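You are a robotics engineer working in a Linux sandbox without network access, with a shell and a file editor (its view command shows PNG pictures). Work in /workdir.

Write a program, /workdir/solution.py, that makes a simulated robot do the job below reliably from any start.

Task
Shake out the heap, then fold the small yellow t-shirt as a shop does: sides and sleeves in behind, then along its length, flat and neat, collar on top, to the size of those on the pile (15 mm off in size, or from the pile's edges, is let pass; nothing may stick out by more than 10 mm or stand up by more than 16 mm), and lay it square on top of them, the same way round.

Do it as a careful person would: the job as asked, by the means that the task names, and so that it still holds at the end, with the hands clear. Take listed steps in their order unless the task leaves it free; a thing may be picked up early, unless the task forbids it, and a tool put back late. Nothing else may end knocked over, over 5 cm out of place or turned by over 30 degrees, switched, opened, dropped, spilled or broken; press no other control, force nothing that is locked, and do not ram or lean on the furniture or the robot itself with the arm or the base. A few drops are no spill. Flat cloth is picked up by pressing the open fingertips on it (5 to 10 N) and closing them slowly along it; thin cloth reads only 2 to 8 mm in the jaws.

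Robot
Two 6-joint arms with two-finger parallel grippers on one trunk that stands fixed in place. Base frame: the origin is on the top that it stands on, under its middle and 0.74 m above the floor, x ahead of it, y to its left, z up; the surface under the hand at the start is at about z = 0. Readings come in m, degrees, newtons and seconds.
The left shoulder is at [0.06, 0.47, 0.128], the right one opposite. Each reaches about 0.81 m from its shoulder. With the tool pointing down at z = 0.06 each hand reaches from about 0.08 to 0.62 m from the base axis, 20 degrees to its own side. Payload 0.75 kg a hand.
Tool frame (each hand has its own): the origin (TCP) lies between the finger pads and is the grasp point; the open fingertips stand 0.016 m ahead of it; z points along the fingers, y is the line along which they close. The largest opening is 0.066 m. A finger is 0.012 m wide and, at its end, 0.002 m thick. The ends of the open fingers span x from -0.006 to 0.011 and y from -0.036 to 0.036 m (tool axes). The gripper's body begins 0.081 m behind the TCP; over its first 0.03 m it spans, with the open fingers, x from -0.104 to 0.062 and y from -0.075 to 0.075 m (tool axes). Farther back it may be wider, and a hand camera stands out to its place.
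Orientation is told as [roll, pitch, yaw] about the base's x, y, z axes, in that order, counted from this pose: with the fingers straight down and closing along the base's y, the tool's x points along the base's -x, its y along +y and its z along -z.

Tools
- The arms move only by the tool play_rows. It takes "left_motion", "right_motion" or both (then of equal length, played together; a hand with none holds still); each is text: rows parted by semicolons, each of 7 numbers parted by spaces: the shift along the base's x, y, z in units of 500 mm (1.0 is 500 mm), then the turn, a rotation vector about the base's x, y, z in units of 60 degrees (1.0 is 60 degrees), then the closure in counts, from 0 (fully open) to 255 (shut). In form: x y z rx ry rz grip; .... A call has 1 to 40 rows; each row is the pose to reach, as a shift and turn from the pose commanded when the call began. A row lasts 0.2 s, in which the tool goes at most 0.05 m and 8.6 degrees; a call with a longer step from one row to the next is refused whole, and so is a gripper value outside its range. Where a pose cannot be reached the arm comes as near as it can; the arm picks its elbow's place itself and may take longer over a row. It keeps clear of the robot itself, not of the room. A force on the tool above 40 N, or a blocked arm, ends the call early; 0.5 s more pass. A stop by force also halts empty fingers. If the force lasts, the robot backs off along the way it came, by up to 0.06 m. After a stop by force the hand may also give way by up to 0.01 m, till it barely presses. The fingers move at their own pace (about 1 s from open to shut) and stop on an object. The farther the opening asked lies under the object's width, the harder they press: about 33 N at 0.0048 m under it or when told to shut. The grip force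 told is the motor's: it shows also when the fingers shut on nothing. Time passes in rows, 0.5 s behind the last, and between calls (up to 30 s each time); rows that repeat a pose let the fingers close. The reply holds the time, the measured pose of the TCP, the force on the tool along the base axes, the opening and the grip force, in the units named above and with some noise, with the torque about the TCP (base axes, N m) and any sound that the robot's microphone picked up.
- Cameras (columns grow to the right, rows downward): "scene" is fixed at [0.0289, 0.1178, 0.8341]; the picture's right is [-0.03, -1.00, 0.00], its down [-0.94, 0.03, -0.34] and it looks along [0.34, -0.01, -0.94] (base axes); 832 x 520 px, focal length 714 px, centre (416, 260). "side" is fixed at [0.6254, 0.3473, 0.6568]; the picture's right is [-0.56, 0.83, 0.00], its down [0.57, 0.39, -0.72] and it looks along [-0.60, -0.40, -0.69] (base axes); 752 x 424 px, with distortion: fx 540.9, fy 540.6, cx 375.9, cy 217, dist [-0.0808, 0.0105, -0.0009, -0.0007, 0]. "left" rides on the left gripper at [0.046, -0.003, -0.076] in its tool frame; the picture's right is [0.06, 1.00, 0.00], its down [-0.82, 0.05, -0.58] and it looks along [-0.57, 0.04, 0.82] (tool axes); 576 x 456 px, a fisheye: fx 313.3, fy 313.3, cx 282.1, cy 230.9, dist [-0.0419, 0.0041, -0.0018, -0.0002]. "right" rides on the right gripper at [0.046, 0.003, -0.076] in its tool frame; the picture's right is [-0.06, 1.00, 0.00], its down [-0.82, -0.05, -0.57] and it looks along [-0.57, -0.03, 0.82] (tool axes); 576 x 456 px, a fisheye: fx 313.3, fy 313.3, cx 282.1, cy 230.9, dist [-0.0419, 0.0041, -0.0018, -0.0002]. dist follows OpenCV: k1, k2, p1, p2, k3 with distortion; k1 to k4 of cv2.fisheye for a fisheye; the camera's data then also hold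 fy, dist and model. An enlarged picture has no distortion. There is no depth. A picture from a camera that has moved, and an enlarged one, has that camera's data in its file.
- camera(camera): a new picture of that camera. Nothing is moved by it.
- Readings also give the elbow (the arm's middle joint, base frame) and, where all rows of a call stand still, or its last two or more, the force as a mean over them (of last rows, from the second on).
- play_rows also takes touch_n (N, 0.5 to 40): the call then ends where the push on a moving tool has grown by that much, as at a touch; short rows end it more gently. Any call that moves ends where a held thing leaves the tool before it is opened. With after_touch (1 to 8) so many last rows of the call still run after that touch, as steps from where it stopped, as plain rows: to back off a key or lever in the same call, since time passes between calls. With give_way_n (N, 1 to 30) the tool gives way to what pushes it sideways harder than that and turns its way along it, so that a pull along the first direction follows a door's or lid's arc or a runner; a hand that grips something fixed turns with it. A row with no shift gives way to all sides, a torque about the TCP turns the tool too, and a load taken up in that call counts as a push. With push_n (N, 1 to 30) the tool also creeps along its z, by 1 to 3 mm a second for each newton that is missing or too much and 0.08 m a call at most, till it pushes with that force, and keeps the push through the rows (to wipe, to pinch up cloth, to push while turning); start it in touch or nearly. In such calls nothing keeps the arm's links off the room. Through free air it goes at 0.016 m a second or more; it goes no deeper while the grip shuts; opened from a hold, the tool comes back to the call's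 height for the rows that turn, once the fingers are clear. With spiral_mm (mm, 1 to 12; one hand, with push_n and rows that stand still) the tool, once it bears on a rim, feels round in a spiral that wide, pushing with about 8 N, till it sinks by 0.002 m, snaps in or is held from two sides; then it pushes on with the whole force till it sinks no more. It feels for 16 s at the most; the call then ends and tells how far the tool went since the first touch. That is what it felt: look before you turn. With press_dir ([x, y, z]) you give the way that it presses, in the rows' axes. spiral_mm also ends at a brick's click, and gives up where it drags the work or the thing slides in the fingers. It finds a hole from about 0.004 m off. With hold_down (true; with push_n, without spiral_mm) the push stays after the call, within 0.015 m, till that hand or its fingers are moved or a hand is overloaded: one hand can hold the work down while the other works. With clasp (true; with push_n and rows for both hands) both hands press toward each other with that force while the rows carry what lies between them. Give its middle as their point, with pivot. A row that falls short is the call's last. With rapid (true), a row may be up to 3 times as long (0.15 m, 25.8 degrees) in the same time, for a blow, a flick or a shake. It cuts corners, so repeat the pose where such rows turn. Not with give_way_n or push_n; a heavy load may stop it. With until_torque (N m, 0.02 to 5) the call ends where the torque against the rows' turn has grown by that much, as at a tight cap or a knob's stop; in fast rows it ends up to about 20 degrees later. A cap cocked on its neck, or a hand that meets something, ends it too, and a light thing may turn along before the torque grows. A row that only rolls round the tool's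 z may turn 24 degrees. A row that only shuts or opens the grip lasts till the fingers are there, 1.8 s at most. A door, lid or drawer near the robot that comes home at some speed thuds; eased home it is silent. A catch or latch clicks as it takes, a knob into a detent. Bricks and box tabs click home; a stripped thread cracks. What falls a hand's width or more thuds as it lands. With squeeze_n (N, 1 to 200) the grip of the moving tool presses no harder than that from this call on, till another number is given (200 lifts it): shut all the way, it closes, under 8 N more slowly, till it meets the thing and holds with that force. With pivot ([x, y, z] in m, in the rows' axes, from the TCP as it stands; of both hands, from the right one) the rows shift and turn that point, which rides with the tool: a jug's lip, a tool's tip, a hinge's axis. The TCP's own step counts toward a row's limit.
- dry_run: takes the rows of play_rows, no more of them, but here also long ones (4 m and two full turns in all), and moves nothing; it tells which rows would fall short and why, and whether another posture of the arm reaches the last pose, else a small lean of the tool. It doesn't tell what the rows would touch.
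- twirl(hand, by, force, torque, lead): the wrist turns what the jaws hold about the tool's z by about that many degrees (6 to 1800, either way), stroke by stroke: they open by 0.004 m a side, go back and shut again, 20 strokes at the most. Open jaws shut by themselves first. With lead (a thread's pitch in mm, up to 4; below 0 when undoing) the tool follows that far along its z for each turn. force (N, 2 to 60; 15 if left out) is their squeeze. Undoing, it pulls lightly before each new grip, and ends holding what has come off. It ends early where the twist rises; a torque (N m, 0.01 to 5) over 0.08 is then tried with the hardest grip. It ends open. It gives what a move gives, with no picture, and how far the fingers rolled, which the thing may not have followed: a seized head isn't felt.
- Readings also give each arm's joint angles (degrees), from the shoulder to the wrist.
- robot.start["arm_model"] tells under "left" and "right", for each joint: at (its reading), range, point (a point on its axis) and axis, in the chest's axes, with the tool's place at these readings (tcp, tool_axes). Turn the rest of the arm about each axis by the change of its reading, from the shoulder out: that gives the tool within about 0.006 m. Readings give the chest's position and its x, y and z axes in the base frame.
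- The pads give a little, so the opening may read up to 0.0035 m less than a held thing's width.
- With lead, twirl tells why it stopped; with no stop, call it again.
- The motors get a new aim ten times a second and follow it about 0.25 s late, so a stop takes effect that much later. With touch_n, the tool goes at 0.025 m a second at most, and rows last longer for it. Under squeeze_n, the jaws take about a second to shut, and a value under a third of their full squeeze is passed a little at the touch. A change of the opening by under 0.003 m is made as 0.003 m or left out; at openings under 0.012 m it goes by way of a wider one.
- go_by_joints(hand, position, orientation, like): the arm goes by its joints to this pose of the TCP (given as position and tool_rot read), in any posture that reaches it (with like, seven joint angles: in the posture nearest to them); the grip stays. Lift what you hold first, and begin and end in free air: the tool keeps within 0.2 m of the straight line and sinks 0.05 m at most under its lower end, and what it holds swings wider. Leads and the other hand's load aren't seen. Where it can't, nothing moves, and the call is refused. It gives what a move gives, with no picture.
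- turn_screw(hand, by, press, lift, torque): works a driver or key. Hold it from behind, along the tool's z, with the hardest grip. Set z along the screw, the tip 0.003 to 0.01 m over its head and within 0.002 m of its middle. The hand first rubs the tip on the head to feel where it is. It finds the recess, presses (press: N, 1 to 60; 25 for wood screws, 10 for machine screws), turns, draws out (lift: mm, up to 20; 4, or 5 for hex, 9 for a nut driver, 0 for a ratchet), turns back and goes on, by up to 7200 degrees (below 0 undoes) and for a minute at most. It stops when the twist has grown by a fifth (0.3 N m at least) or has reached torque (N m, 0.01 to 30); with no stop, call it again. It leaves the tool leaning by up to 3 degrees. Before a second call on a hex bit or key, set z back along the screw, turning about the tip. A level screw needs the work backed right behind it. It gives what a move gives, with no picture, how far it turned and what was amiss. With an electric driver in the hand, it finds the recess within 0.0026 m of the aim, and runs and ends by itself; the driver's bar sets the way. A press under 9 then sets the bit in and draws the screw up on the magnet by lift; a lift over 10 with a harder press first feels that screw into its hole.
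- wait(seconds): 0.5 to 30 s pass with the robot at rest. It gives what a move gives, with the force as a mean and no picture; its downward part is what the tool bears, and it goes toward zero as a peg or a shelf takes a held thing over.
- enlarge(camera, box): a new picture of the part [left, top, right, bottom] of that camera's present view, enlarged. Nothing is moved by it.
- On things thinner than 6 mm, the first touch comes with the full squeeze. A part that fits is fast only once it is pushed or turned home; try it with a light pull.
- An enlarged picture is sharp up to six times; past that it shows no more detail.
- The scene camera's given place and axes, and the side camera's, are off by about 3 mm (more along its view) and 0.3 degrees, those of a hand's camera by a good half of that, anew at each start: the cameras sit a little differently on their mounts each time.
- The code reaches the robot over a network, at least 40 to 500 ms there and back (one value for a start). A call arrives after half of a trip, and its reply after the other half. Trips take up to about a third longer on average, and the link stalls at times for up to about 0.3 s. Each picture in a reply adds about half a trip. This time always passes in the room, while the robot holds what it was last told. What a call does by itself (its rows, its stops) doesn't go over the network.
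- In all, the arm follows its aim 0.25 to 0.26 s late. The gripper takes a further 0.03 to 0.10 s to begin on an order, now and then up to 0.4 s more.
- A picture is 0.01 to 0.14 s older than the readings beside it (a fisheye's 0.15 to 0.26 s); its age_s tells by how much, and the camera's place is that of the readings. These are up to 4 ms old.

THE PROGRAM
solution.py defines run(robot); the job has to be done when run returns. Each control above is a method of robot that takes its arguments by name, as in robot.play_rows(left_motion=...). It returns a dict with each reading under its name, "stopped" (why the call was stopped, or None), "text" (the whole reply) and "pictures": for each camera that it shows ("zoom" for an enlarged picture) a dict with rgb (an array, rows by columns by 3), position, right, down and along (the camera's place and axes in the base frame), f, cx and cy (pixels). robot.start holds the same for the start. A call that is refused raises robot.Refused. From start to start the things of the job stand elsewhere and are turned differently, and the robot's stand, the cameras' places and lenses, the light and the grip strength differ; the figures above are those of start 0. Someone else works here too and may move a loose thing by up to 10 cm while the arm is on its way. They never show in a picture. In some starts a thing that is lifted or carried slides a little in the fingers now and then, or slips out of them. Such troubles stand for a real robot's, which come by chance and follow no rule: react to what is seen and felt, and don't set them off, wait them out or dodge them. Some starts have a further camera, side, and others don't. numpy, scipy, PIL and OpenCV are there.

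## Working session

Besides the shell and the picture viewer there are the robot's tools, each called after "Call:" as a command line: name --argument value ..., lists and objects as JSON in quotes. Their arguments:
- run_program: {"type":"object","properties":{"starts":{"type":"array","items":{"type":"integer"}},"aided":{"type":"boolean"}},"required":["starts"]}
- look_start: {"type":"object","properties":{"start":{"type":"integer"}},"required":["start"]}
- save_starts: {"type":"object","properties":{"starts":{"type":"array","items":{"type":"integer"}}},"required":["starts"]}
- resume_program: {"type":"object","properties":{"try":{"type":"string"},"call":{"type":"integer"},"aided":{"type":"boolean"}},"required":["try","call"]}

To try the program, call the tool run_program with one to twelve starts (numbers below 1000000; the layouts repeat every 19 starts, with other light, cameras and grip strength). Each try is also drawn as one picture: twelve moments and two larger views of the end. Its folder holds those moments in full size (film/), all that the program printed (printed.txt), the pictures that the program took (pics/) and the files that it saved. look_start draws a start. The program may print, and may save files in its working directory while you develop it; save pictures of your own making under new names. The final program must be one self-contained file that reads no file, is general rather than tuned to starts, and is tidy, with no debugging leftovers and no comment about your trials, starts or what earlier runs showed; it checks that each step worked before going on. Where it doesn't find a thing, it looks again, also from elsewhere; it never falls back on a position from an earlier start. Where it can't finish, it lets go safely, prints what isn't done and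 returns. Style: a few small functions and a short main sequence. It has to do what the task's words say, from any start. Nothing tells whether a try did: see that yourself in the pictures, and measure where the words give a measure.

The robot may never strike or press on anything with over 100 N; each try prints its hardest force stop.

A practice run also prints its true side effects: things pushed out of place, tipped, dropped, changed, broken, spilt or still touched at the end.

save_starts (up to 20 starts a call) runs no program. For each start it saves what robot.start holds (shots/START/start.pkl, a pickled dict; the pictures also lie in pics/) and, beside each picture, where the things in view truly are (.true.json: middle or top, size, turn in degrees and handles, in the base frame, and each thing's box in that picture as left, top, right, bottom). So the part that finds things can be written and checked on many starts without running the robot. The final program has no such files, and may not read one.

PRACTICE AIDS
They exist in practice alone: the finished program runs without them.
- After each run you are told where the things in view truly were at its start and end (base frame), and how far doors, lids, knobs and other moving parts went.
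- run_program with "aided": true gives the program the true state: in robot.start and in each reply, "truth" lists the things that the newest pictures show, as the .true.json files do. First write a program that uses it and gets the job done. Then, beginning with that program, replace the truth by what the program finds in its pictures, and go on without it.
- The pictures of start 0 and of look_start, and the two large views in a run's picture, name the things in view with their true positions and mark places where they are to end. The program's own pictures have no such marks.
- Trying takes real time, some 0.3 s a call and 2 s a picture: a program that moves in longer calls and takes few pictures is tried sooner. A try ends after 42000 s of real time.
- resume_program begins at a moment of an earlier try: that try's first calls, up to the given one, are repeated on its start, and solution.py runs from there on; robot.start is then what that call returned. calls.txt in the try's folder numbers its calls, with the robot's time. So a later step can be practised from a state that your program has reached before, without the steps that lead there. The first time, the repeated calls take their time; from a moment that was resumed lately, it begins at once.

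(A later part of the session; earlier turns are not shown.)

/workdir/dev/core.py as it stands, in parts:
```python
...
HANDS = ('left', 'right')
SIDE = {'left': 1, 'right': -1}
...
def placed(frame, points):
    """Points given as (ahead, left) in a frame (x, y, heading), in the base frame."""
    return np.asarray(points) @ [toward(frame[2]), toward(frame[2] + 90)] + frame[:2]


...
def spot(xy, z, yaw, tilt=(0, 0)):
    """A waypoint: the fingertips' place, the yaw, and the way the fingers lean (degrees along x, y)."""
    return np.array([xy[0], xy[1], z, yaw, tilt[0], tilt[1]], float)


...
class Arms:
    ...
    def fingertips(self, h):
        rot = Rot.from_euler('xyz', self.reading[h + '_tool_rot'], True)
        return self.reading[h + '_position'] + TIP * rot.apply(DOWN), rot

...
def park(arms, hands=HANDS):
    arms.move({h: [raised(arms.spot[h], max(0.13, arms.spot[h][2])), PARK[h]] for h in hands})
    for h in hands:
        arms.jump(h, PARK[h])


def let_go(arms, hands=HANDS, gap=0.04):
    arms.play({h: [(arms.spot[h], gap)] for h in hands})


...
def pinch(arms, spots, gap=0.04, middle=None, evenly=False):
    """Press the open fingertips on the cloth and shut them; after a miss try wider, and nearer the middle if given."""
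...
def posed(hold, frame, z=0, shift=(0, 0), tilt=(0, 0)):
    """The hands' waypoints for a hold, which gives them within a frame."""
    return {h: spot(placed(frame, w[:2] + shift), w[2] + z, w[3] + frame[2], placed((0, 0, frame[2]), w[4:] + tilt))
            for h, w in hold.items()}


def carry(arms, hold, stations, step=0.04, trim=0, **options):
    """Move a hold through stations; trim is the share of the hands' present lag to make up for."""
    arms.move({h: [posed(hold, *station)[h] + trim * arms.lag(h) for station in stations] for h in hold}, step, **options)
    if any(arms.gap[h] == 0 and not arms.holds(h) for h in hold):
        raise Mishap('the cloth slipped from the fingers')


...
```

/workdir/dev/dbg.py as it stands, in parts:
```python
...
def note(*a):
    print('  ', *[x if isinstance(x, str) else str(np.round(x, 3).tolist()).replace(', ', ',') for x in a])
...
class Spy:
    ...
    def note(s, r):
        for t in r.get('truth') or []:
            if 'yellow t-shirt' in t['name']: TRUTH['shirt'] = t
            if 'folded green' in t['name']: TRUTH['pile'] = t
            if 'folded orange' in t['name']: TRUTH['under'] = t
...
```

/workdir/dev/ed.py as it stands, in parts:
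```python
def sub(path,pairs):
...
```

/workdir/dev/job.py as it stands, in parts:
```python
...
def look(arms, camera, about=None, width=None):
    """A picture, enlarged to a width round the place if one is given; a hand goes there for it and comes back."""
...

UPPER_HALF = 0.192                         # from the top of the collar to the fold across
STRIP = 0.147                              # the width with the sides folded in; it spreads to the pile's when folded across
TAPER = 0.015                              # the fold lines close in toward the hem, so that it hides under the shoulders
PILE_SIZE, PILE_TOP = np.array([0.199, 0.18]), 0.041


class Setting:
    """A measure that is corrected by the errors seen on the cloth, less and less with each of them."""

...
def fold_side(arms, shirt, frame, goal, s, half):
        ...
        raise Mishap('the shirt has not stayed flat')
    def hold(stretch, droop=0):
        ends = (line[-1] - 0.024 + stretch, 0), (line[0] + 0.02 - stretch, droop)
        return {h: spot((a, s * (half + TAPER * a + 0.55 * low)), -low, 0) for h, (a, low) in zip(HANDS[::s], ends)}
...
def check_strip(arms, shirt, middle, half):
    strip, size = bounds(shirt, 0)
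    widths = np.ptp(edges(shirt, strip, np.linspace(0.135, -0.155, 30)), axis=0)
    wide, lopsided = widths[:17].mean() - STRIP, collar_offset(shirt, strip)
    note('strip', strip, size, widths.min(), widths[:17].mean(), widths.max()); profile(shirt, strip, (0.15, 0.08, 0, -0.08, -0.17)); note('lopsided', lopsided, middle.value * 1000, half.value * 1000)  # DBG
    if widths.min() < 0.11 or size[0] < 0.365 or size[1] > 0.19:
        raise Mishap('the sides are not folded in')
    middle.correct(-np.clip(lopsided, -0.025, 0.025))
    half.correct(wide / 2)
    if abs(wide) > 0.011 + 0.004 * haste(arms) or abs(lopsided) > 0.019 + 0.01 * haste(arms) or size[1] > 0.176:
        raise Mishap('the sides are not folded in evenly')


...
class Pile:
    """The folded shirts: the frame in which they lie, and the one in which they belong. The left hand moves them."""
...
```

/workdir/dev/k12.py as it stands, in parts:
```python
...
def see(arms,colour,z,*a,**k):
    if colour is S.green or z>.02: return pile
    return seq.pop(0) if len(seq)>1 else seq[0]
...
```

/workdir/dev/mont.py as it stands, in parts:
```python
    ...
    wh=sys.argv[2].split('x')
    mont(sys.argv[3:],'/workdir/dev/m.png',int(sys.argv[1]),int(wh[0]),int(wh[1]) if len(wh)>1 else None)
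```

```bash
cd /workdir; tail -c 1100 dev/job.py; cat dev/v12.py dev/v10.py dev/dbg.py dev/ed.py; cat dev/k13.py dev/k12.py
```

```text
arms, see(arms, yellow, 0.008), pile.frame, sighted)
    flatten(arms, pile.frame)
    check_fold(arms, see(arms, yellow, 0.052), pile.frame, half)


def fold_till_neat(arms, pile):
    middle, half = Setting(-0.001), Setting(0.076)         # the middle between the fold lines, and their distance from it
    for tries_left in reversed(range(20)):
        try:
            return fold_shirt(arms, pile, middle, half)
        except Mishap as trouble:
            if not tries_left or haste(arms) == 1:
                clear_hands(arms)
                raise
            print(f'Beginning again: {trouble}.')


def run(robot):
    arms = Arms(robot)
    robot.arms = arms  # DBG
    pile = Pile(arms)
    for name, step in [('folding the shirt neatly onto the pile', lambda: fold_till_neat(arms, pile)),
                       ('leaving the pile in its place', pile.push_home), ('clearing the hands', lambda: clear_hands(arms))]:
        try:
            step()
            print(f'Done: {name}.')
        except (Mishap, robot.Refused) as trouble:
            print(f'Not done: {name} ({trouble}).')

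LIMIT, CAP, ALL_FACES, FORCE = 0, 175, False, False
STARTS = [1983, 2106, 3829, 3929, 3987, 5701, 5835, 5969, 6506, 6782, 6640, 2084]
V = STARTS.index(START) if START in STARTS else 0
VARIANT = LOW, = [(V + V // 2) % 2]
def fold_side(arms, shirt, frame, goal, s, half):
    line = np.arange(-0.45, 0.03, 0.001)
    line = line[shirt.off(placed(frame, np.c_[line, s * (half + TAPER * line)])) < 0]
    if len(line) < 320:
        raise Mishap('the shirt has not stayed flat')
    ends = dict(zip(HANDS[::s], (line[-1] - 0.024 - 0.018 * LOW, line[0] + 0.02)))
    def hold(stretch):
        return {h: spot((a + stretch * s * SIDE[h], s * (half + TAPER * a)), z0[h], 0) for h, a in ends.items()}
    def station(z, inward, tilt=28, where=goal):
        return where, z, (0, -s * inward), (0, -s * tilt)
    z0 = dict(left=0, right=0)
    pinch(arms, posed(hold(0), frame), 0.036, placed(frame, (-0.2, s * half)), evenly=True)
    arms.robot.camera(camera=HANDS[::s][0])
    z0 = {h: arms.fingertips(h)[0][2] for h in HANDS}; note('z0', list(z0.values()))
    more = 0.025 * (s < 0)
    carry(arms, hold(0.002), [station(0.09, 0.06, 18, frame), station(0.17 + more, 0.135 + more)], 0.03)
    carry(arms, hold(0.002), [station(0.165 + more, 0.165 + more)] * 3 + [station(0.14, 0.155 + more)], 0.025, trim=1)
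    for numbers in (0.075, 0.098 + more), (0.034, 0.055), (0.014, 0.013):
        carry(arms, hold(0.004), [station(*numbers)], 0.02, trim=1)
    arms.robot.camera(camera=HANDS[::s][0])
    let_go(arms, gap=0.02)
    carry(arms, hold(0.004), [station(0.06, -0.009, 25)], 0.018, trim=1)
    park(arms)
    shirt = see(arms, yellow, 0.008)
    look(arms, 'scene', [*placed(goal, (-0.07, 0)), 0], 0.36)
    return shirt
_check_strip = check_strip
def check_strip(*a):
    try: _check_strip(*a)
    except Mishap as e: note('STRIP FAILED', str(e))
    raise TimeoutError
_shut = shut
def shut(arms, spots, push):
    if len(spots) == 2 and 'fold_side' in [f.name for f in traceback.extract_stack()]:
        arms.move({h: [w, w] for h, w in spots.items()})
        for h in spots: arms.robot.camera(camera=h)
        note('touch', arms.robot.n, *[arms.fingertips(h)[0] for h in spots], *[arms.reading[h + '_tool_rot'] for h in spots])
    _shut(arms, spots, push)

LIMIT, CAP, ALL_FACES, FORCE = 760, 1000, False, False
VARIANT = [0]

# ================================================================ DEBUG
import builtins, os, time, traceback
T0 = time.time()
try: START = int(os.getcwd().split('start')[-1].split('_')[0])
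except ValueError: START = int(os.environ.get('START', 0))
def print(*a):
    with open('log.txt', 'a') as f: builtins.print(*a, file=f)
def note(*a):
    print('  ', *[x if isinstance(x, str) else str(np.round(x, 3).tolist()).replace(', ', ',') for x in a])
TRUTH = {}
class Spy:
    def __init__(s, robot):
        s.r, s.start, s.Refused, s.arms, s.n, s.shots, s.last = robot, robot.start, robot.Refused, None, 0, 0, None
        s.note(s.start)
        if 'arm_model' not in s.start or 'left_position' not in s.start:
            s.start = dict(robot.wait(seconds=0.5), arm_model={h: {'point': [0, [0.06, 0.47 * SIDE[h], 0]]} for h in HANDS})
            s.start['pictures'] = {c: robot.camera(camera=c)['pictures'][c] for c in ('scene', 'side')}
    def note(s, r):
        for t in r.get('truth') or []:
            if 'yellow t-shirt' in t['name']: TRUTH['shirt'] = t
            if 'folded green' in t['name']: TRUTH['pile'] = t
            if 'folded orange' in t['name']: TRUTH['under'] = t
    def __getattr__(s, name):
        def call(**k):
            r = s.last = getattr(s.r, name)(**k); s.n += 1; s.note(r)
            if name in ('play_rows', 'go_by_joints'):
                tag = '/'.join(f.name for f in traceback.extract_stack()[-6:-1] if f.name not in ('call', 'play', 'move', 'run', 'main', 'carry', '<module>', '_run_code'))
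                hs = [h for h in HANDS if h + '_motion' in k or k.get('hand') == h]
                extra = [l for l in r['text'].split('\n') if not l.startswith(('left_', 'right_', 'chest', 'time_s', 'stops so far', 'hardest press')) and 'joints allow' not in l]
                print(f"#{s.n} {r['time_s']:.1f}s/{time.time()-T0:.0f} {tag}", *[f"| {h[0]} {np.round(s.arms.spot[h][:3] * 1000).astype(int).tolist()} e{np.round(1000 * (r[h + '_position'] - s.arms.pose[h][0])).astype(int).tolist()} F{np.round(r[h + '_ft_force']).astype(int).tolist()} w{r[h + '_grip_width'] * 1000:.1f}".replace(', ', ',') for h in hs], *(['!!'] if any(extra) else []), *extra)
            return r
        return call
_see, _look, PICS = see, look, []
def look(arms, camera, about=None, width=None):
    p = _look(arms, camera, about, width); PICS.append((camera, p)); return p
def see(arms, colour, z, cameras=CAMERAS, about=(0.38, 0.08)):
    if arms.reading['time_s'] > CAP and traceback.extract_stack()[-2].name == 'shake_out': raise TimeoutError
    try:
        P = None; PICS.clear()
        P = _see(arms, colour, z, cameras, about)
        return P
    finally:
        s = arms.robot; im = 0; t = TRUTH.get('shirt')
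        for c, p in PICS[::-1]:
            v = plan_view(p, z)[:, :, ::-1]; im = np.where(v.any(-1, keepdims=True), v, im).astype('u1')
        im = np.ascontiguousarray(im)
        if t and colour is yellow:
            note('truth', t['own_corners'], 'neck', t['neck'], 'open', t['lies_open'], 'top', t['top_z'])
            for p, col in zip(t['own_corners'] + [t['neck']], [(0, 0, 255), (255, 0, 255), (255, 0, 0), (255, 255, 0), (0, 255, 0)]):
                cv2.circle(im, tuple(int(v) for v in to_map(p[:2])), 7, col, 2)
        if z > 0.02 and 'pile' in TRUTH:
            p = np.array([*TRUTH['pile']['centre'][:2], TRUTH['pile']['yaw'] + 90])
            note('truepile', p, 'under', within(p, TRUTH['under']['centre'][:2]) if 'under' in TRUTH else '', *(['BOX', within(p, np.array(t['corners'])[:, :2]), 'top', t['top_z']] if colour is yellow and t else []))
        if P is not None:
            for p in P.outline[::12]: cv2.circle(im, tuple(int(v) for v in to_map(p)), 1, (255, 255, 255), -1)
            np.save(f'out{s.shots:02d}.npy', P.outline.astype('f4'))
        x0 = 0 if P is not None and P.middle[1] > 0.27 else 260
        im = im[30:630, x0:x0 + 620].copy(); cv2.putText(im, f'{s.n} ' + traceback.extract_stack()[-2].name, (5, 590), 0, 1.3, (0, 0, 255), 3)
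        print(f'   top{s.shots:02d} (call {s.n})', *[c for c, p in PICS])
        cv2.imwrite(f'top{s.shots:02d}.jpg', im); s.shots += 1
def snap(arms, *cams):
    for c in cams:
        try:
            if c == 'side':
                p = np.mean([arms.spot[h][:3] for h in HANDS if arms.gap[h] == 0] or [[0.31, 0.2, 0.1]], 0) * [1, 1, 0.55]
                if 'side' not in TRUTH: TRUTH['side'] = arms.robot.camera(camera=c)['pictures'][c]
                size = np.array(TRUTH['side']['rgb'].shape[1::-1])
                uv = np.clip(project(TRUTH['side'], p), [150, 94], size - [150, 94])
                r = arms.robot.enlarge(camera=c, box=[int(v) for v in (*(uv - [150, 94]), *(uv + [150, 94]))])['pictures']['zoom']
            else:
                r = arms.robot.camera(camera=c)['pictures'][c]
            cv2.imwrite(f'snap{arms.robot.n:03d}.jpg', r['rgb'][:, :, ::-1])
        except (arms.robot.Refused, KeyError): pass
import pickle
def touch_pictures(arms, spots):
    return
    if dist(spots['left'][:2], spots['right'][:2]) > 0.1: return
    mid = (spots['left'][:2] + spots['right'][:2]) / 2
    out = {'reading': {k: v for k, v in arms.reading.items() if k not in ('pictures', 'truth')}, 'spots': spots}
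    for c in usable(arms, CAMERAS[:2]): out[c] = _look(arms, c, mid, 0.3)
    for h in HANDS: out[h] = arms.robot.camera(camera=h)['pictures'][h]
    for c in ('scene', 'side', *HANDS):
        out[c] = dict(out[c]); cv2.imwrite(f'touch{arms.robot.n:03d}_{c}.jpg', out[c].pop('rgb')[:, :, ::-1], [cv2.IMWRITE_JPEG_QUALITY, 97])
    pickle.dump(out, open(f'touch{arms.robot.n:03d}.pkl', 'wb'))
def true_face_up(frame):
    c = np.array(TRUTH['shirt']['own_corners'])[:, :2]
    return within(frame, c[3])[1] > within(frame, c[2])[1]
def profile(patch, frame, aheads):
    q = within(frame, patch.outline); t = TRUTH.get('shirt')
    edges = [[f(q[abs(q[:, 0] - a) < 0.004, 1], initial=0) for f in (np.max, np.min)] for a in aheads]
    note('profile', edges, *(['neck', within(frame, t['neck'][:2]), 'own', within(frame, np.array(t['own_corners'])[:, :2])] if t else []))
def zooms(arms, pile):
    for c in usable(arms, CAMERAS[:2]):
        p = _look(arms, c, [*pile[:2], 0.05], 0.42)
        cv2.imwrite(f'pack_{c}{arms.robot.n:03d}.jpg', p['rgb'][:, :, ::-1])
_collar = collar_on_top
def collar_on_top(arms, frame, z):
    r = _collar(arms, frame, z)
    if z < 0.02: note('FACE', str('shirt' in TRUTH and true_face_up(frame)), frame, 'said', str(r))
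    return r
_check_fold, CHECKS = check_fold, []
def check_fold(arms, packet, pile, half):
    q = within(pile, packet.outline); CHECKS.append(1)
    note('packet', *bounds(packet, 0), q.min(0), q.max(0), pile); profile(packet, pile, (0.06, 0, -0.07))
    zooms(SPY[0].arms, pile)
    late = SPY[0].arms.reading['time_s'] > LIMIT
    try: _check_fold(arms, packet, pile, half)
    except Mishap as e:
        note('CHECK FAILED', str(e))
        if not late: raise
    if FORCE and len(CHECKS) == 1 and not late: raise Mishap('forced')
_pleat = pleat
def pleat(*a):
    v = _pleat(*a); note('pleat', v); return v
_run, SPY = run, []
def run(robot):
    SPY.append(Spy(robot)); note('VARIANT', VARIANT)
    try: _run(SPY[0])
    except TimeoutError: return note('CAPPED')
    except Exception: print(traceback.format_exc()); raise
    if 'pile' in TRUTH:
        arms = SPY[0].arms; arms.move({'left': [spot((0.11, 0.18), 0.17, -70), spot((0.11, 0.18), 0.1, -70)]})
        packet = see(arms, yellow, 0.052); pile = np.array([*TRUTH['pile']['centre'][:2], TRUTH['pile']['yaw'] + 90]); q = within(pile, packet.outline)
        note('final', *bounds(packet, pile[2]), q.min(0), q.max(0), pile); profile(packet, pile, (0.06, 0, -0.07)); zooms(arms, pile)
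def sub(path,pairs):
    s=open(path).read()
    for p in pairs:
        if len(p)==3:
            i=s.index(p[0]); j=s.index(p[1],i) if p[1] else len(s); s=s[:i]+p[2]+s[j:]
        else:
            assert s.count(p[0])==1,(s.count(p[0]),p[0]); s=s.replace(*p)
    open(path,'w').write(s)
from fake import *
A=setup(2)
for h,x,ys in ('right',.47,-1),('left',.15,-1),('left',.47,1),('right',.15,1):
  for z,inw,t in (.195,.19,0),(.165,.165,0),(.14,.18,0),(.14,.155,0),(.075,.123,10),(.034,.055,20),(.014,.013,28):
    o=[]
    for tt in t,28:
        w=S.spot((x,-.004+ys*(.076-inw)),z,0,(0,-ys*tt)); p,r=A.pose_at(h,w); o+=[np.round(r.as_euler('xyz',True)),round(1000*S.dist(p+S.TIP*r.apply(S.DOWN),w[:3]))]
    builtins.print(h,x,z,inw,*o)
from fake import *
import glob,cv2
A=setup(2); S.SPY.append(A.robot)
def patch(f): return poly(np.load(f))
seq=[patch(f) for f in sorted(glob.glob('/workdir/runs/029_start5969/out*.npy'))[:7]]
pile=poly(S.placed(np.array([.29,.19,-14]),np.vstack([S.FOLDED.points[:len(S.FOLDED.points)//2],S.FOLDED.points[:len(S.FOLDED.points)//2-1:-1]])))
def see(arms,colour,z,*a,**k):
    if colour is S.green or z>.02: return pile
    return seq.pop(0) if len(seq)>1 else seq[0]
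S.snap=lambda *a:0; S.see=see; S.collar_on_top=lambda *a:True; S.zooms=lambda *a:0
P=S.Pile(A); P.home=np.array([.29,.19,-14])+0; P.frame=P.home.copy()
try: S.fold_shirt(A,P,S.Setting(0),S.Setting(.076))
except (S.Mishap,TimeoutError) as e: builtins.print('M',e)
builtins.print(''.join(l[:150] for l in open('log.txt') if l[0]!='#')[:2500], A.reading['time_s'])
```

```bash
cd /workdir; cp dev/job.py dev/job_034.py; cat > /tmp/e.py <<'EOF'
import sys; sys.path.insert(0,'/workdir/dev')
from ed import sub
sub('/workdir/dev/job.py',[
("    def hold(stretch, droop=0):", "    park(arms)\n    return see(arms, yellow, 0.008)",
'''    ends, floor = dict(zip(HANDS[::s], (line[-1] - 0.032, line[0] + 0.027))), dict.fromkeys(HANDS, 0)
    def hold(stretch):
        return {h: spot((a + stretch * s * SIDE[h], s * (half + TAPER * a)), floor[h], 0) for h, a in ends.items()}
    def station(z, inward, tilt=28, where=goal):
        return where, z, (0, -s * inward), (0, -s * tilt)
    rising, risen, top, turning, sinking = SWING[s]
    pinch(arms, posed(hold(0), frame), 0.036, placed(frame, (-0.2, s * half)), evenly=True)
    floor = {h: arms.fingertips(h)[0][2] for h in HANDS}
    carry(arms, hold(0.002), [station(*rising, 18, frame), station(*risen)], 0.03)
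    carry(arms, hold(0.002), [station(*top)] * 3 + [station(*turning)], 0.025, trim=1)
    for numbers in sinking, (0.034, 0.055), (0.014, 0.013):
        carry(arms, hold(0.004), [station(*numbers)], 0.02, trim=1)
    let_go(arms, gap=0.02)
    carry(arms, hold(0.004), [station(0.06, -0.009, 25)], 0.018, trim=1)
'''),
("UPPER_HALF = 0.192 ", "UPPER_HALF = 0.195 "),
("STRIP = 0.147 ", "STRIP = 0.155 "),
("PILE_SIZE, PILE_TOP = np.array([0.199, 0.18]), 0.041\n", '''PILE_SIZE, PILE_TOP = np.array([0.199, 0.18]), 0.041
# The way of the right and of the left fold line, as (up, inward); the left one arches over the sleeve already folded.
SWING = {-1: [(0.09, 0.06), (0.195, 0.16), (0.19, 0.19), (0.14, 0.18), (0.075, 0.123)],
         1: [(0.125, 0.04), (0.18, 0.1), (0.168, 0.162), (0.14, 0.155), (0.075, 0.098)]}
'''),
("Setting(-0.001), Setting(0.076) ", "Setting(0.004), Setting(0.076)  "),
("size[1] > 0.19:", "size[1] > 0.195:"),
("size[1] > 0.176:", "size[1] > 0.184:"),
])
EOF
python3 /tmp/e.py
cat > dev/v13.py <<'EOF'

LIMIT, CAP, ALL_FACES, FORCE = 0, 200, False, False
VARIANT = [0]
_check_strip = check_strip
def check_strip(*a):
    try: _check_strip(*a)
    except Mishap as e:
        note('STRIP FAILED', str(e))
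        if 'evenly' not in str(e): raise TimeoutError
_fold_side = fold_side
def fold_side(arms, shirt, frame, goal, s, half):
    shirt = _fold_side(arms, shirt, frame, goal, s, half)
    look(arms, 'scene', [*placed(goal, (-0.07, 0)), 0], 0.36)
    return shirt
Pile.push_home = lambda self: (_ for _ in ()).throw(TimeoutError())
EOF
cat dev/core.py dev/job.py dev/dbg.py dev/v13.py > solution.py; cd dev; cat fake.py | head -30; python3 k12.py; cat q41.py q47.py
```

```text
"""Kinematic stand-in: checks row limits; prints lean, roll and hand gaps."""
import sys,pickle,os,builtins
sys.path.insert(0,'/workdir')
import numpy as np
from scipy.spatial.transform import Rotation as Rot
import solution as S
class Fake:
    class Refused(Exception): pass
    def __init__(s,i):
        s.start=pickle.load(open(f'/workdir/shots/{i}/start.pkl','rb')); s.st={k:v for k,v in s.start.items() if k!='pictures'}; s.st['text']=''
    def get(s,h): return np.array(s.st[h+'_position']),Rot.from_euler('xyz',s.st[h+'_tool_rot'],degrees=True)
    def put(s,h,p,r): s.st[h+'_position']=list(p); s.st[h+'_tool_rot']=list(r.as_euler('xyz',degrees=True))
    def go_by_joints(s,hand,position,orientation,**k):
        s.put(hand,position,Rot.from_euler('xyz',orientation,degrees=True)); return dict(s.st)
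    def wait(s,seconds): return dict(s.st)
    def play_rows(s,rapid=False,**k):
        notes={}
        for h in S.HANDS:
            if h+'_motion' not in k: continue
            p0,r0=pp,pr=s.get(h); rows=k[h+'_motion'].split(';'); assert len(rows)<=40
            sh=np.array([.06,.47*S.SIDE[h],.128])
            for row in rows:
                v=np.array(row.split(),float); p=p0+v[:3]*.5; r=Rot.from_rotvec(v[3:6]*60,degrees=True)*r0
                m=3 if rapid else 1
                assert np.linalg.norm(p-pp)<=.05*m and np.degrees((r*pr.inv()).magnitude())<=8.6*m and 0<=v[6]<=255
                body=p+r.apply([[x,y,.081] for x in(.104,-.062) for y in(-.075,.075)])
                if body[:,2].min()<0.0: notes[h+' body z']=round(body[:,2].min(),3)
                if np.linalg.norm(p-sh)>.76: notes[h+' far']=round(np.linalg.norm(p-sh),3)
                z=r.apply([0,0,-1]); yaw=(S.tilted(S.unit(z[:2])*np.degrees(np.arccos(min(1,-z[2])))).inv()*r).as_rotvec(degrees=True)[2]
                rel=S.near_angle(yaw-S.heading(p-sh),0)
   fit [0.419,0.168,32.894] [0.912,0.222,0.0,0.0,0.0] [0.631,0.212,29.281] [0.429,0.333] 0.027
   rope 0.374
   fit [0.375,-0.081,-127.787] [1.0,0.944,0.533,0.5,0.292] [0.665,0.165,24.875] [0.464,0.75] 0.081
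   fit [0.646,0.044,-0.644] [0.0,0.167,0.2,1.0,1.0] [0.647,0.045,-0.413] [1.0,1.0] 0.091
   fit [0.515,0.029,-1.263] [1.0,0.944,0.133,1.0,1.0] [0.514,0.036,-0.021] [1.0,1.0] 0.113
   settle right 13.997 13.997 [6.947,-5.483] [0.0,0.0] [0.004,-0.0]
   settle left 13.999 13.999 [6.983,-6.983] [0.0,0.0] [-0.001,-0.0]
   edge [0.515,-0.01,-2.229] 0.004
   settle left 14.002 14.016 [4.951,-7.32] [0.001,0.024] [0.001,-0.001]
   settle right 13.999 13.998 [6.983,-6.49] [-0.0,-0.002] [0.002,-0.0]
   strip [0.322,-0.008,3.221] [0.389,0.165] 0.139 0.154 0.163
   profile [[0.08,-0.082],[0.079,-0.075],[0.075,-0.078],[0.073,-0.073],[0.067,-0.071]]
   lopsided -0.0 0 76.0
   settle left 13.999 13.999 [6.225,-6.225] [-0.0,-0.0] [0.0,0.005]
   settle right 14.004 14.004 [6.225,-6.225] [0.0,0.0] [-0.0,-0.0]
   sighted left [-0.002,0.013] 0.591
   sighted right [0.022,-0.018] 0.829
   pile scene [0.291,0.191,-13.51] [1.0,1.0,1.0] 0.03
   pile scene [0.291,0.191,-13.51] [1.0,1.0,1.0] 0.03
   strip1 [0.322,-0.008,3.221] [0.389,0.165]
   profile [[0.081,-0.082],[0.074,-0.077],[0.076,-0.076],[0.071,-0.07]]
   settle left 14.002 14.002 [6.532,-6.531] [-0.0,-0.0] [-0.006,-0.001]
   settle right 13.999 13.999 [6.225,-6.225] [0.0,0.0] [0.004,0.0]
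   misplaced 0.094 -0.086 0.085
   misplaced 0.094 -0.086 0.085
   misplaced 0.094 -0.086 0.085
   misplaced 0.094 -0.086 0.085
   packet [0.289,0.191,-13.994] [0.193,0.171] [-0.099,-0.086] [0.094,0.085] [0.291,0.191,-13.51]
   profile [[0.084,-0.086],[0.083,-0.084],[0.082,-0.081]]
Folded to 193 x 171 mm, up to 5 mm off the edges of the pile.
   check [-0.006,-0.009] [[-0.005,-0.005],[-0.001,-0.004]] [0.002,0.003] -0.513
   pleat 65.285
   CHECK FAILED the folded shirt does not lie smooth
 255.59999999999994
from q28 import *
for run in sys.argv[1:]:
  A=[]
  for d in sorted(glob.glob(f'runs/{run}_start*'),key=num):
    L=open(d+'/log.txt').read().split('\n'); g=[]
    for i,l in enumerate(L):
        if l.startswith('   truth'): own,neck=arrs(l)[:2]
        if l.startswith('   top'): f=d+f'/out{l.split()[0][3:]}.npy'
        if 'fold_side/pinch/shut' in l: g+=re.findall(r' w([\d.]+)',l)
        def meas():
            P=patch(np.load(f)); fr=arrs(l)[0]; o=within(fr,own[:,:2]); n=within(fr,neck[:2]); e=S.edges(P,fr,[n[0]-.04,n[0]-.185,n[0]-.345])
            return o,n,e
        if l.startswith('   edge'):
            o,n,e=meas(); a=[n[1]-e[1,0],o[1,1]-e[1,2],e[0,2]-e[1,2]]
        if l.startswith('   strip '):
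            o,n,e=meas(); v=[a[0],n[1]-e[1,0],e[0,0]-n[1],a[1],o[1,1]-e[1,2],e[0,2]-o[0,1],a[2],*np.ptp(e,axis=0)]; A.append(v)
            if run==sys.argv[-1]: print(run,num(d),'neckR1,R2,L',r(v[:3]),'flapR1,R2,L',r(v[3:6]),'hemw1',r(v[6]),'w',r(v[7:]),*g)
            g=[]
  print(run,'mean',r(np.mean(A,0)),'sd',r(np.std(A,0)))
# shoulder close-ups: first fold, strip, patted strip, packet
from q30 import *
ims=[]
def crop(d,k,fr,txt):
    im=cv2.imread(d+f'/top{k}.jpg'); g=placed(fr,np.dstack(np.mgrid[.03:-.2:-.001,.12:-.12:-.001])); uv=S.to_map(g)-(260,30)
    v=cv2.remap(im,uv.astype('f4'),None,cv2.INTER_CUBIC)*1.; v=(v*170/np.median(v[80:200,90:150,2])).clip(0,255).astype('u1'); cv2.putText(v,txt,(60,200),0,.7,(255,0,0),2); return v
for run in sys.argv[1:]:
  for d in sorted(glob.glob(f'runs/{run}_start*'),key=num):
    L=open(d+'/log.txt').read().split('\n'); c={}
    for i,l in enumerate(L):
        if l.startswith('   truth'): own,neck=arrs(l)[:2]
        if l.startswith('   top'): k=l.split()[0][3:]
        for key in 'edge','strip','strip1','packet':
            if l.startswith('   '+key+' '):
                c[key]=crop(d,k,np.array([*neck[:2],arrs(l)[0][2]]),f'{run} {num(d)}')
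                if key=='packet': ims+=[c[x] for x in('edge','strip','strip1','packet')]
mont(ims[:48],'dev/m.png',8,240,230)
```

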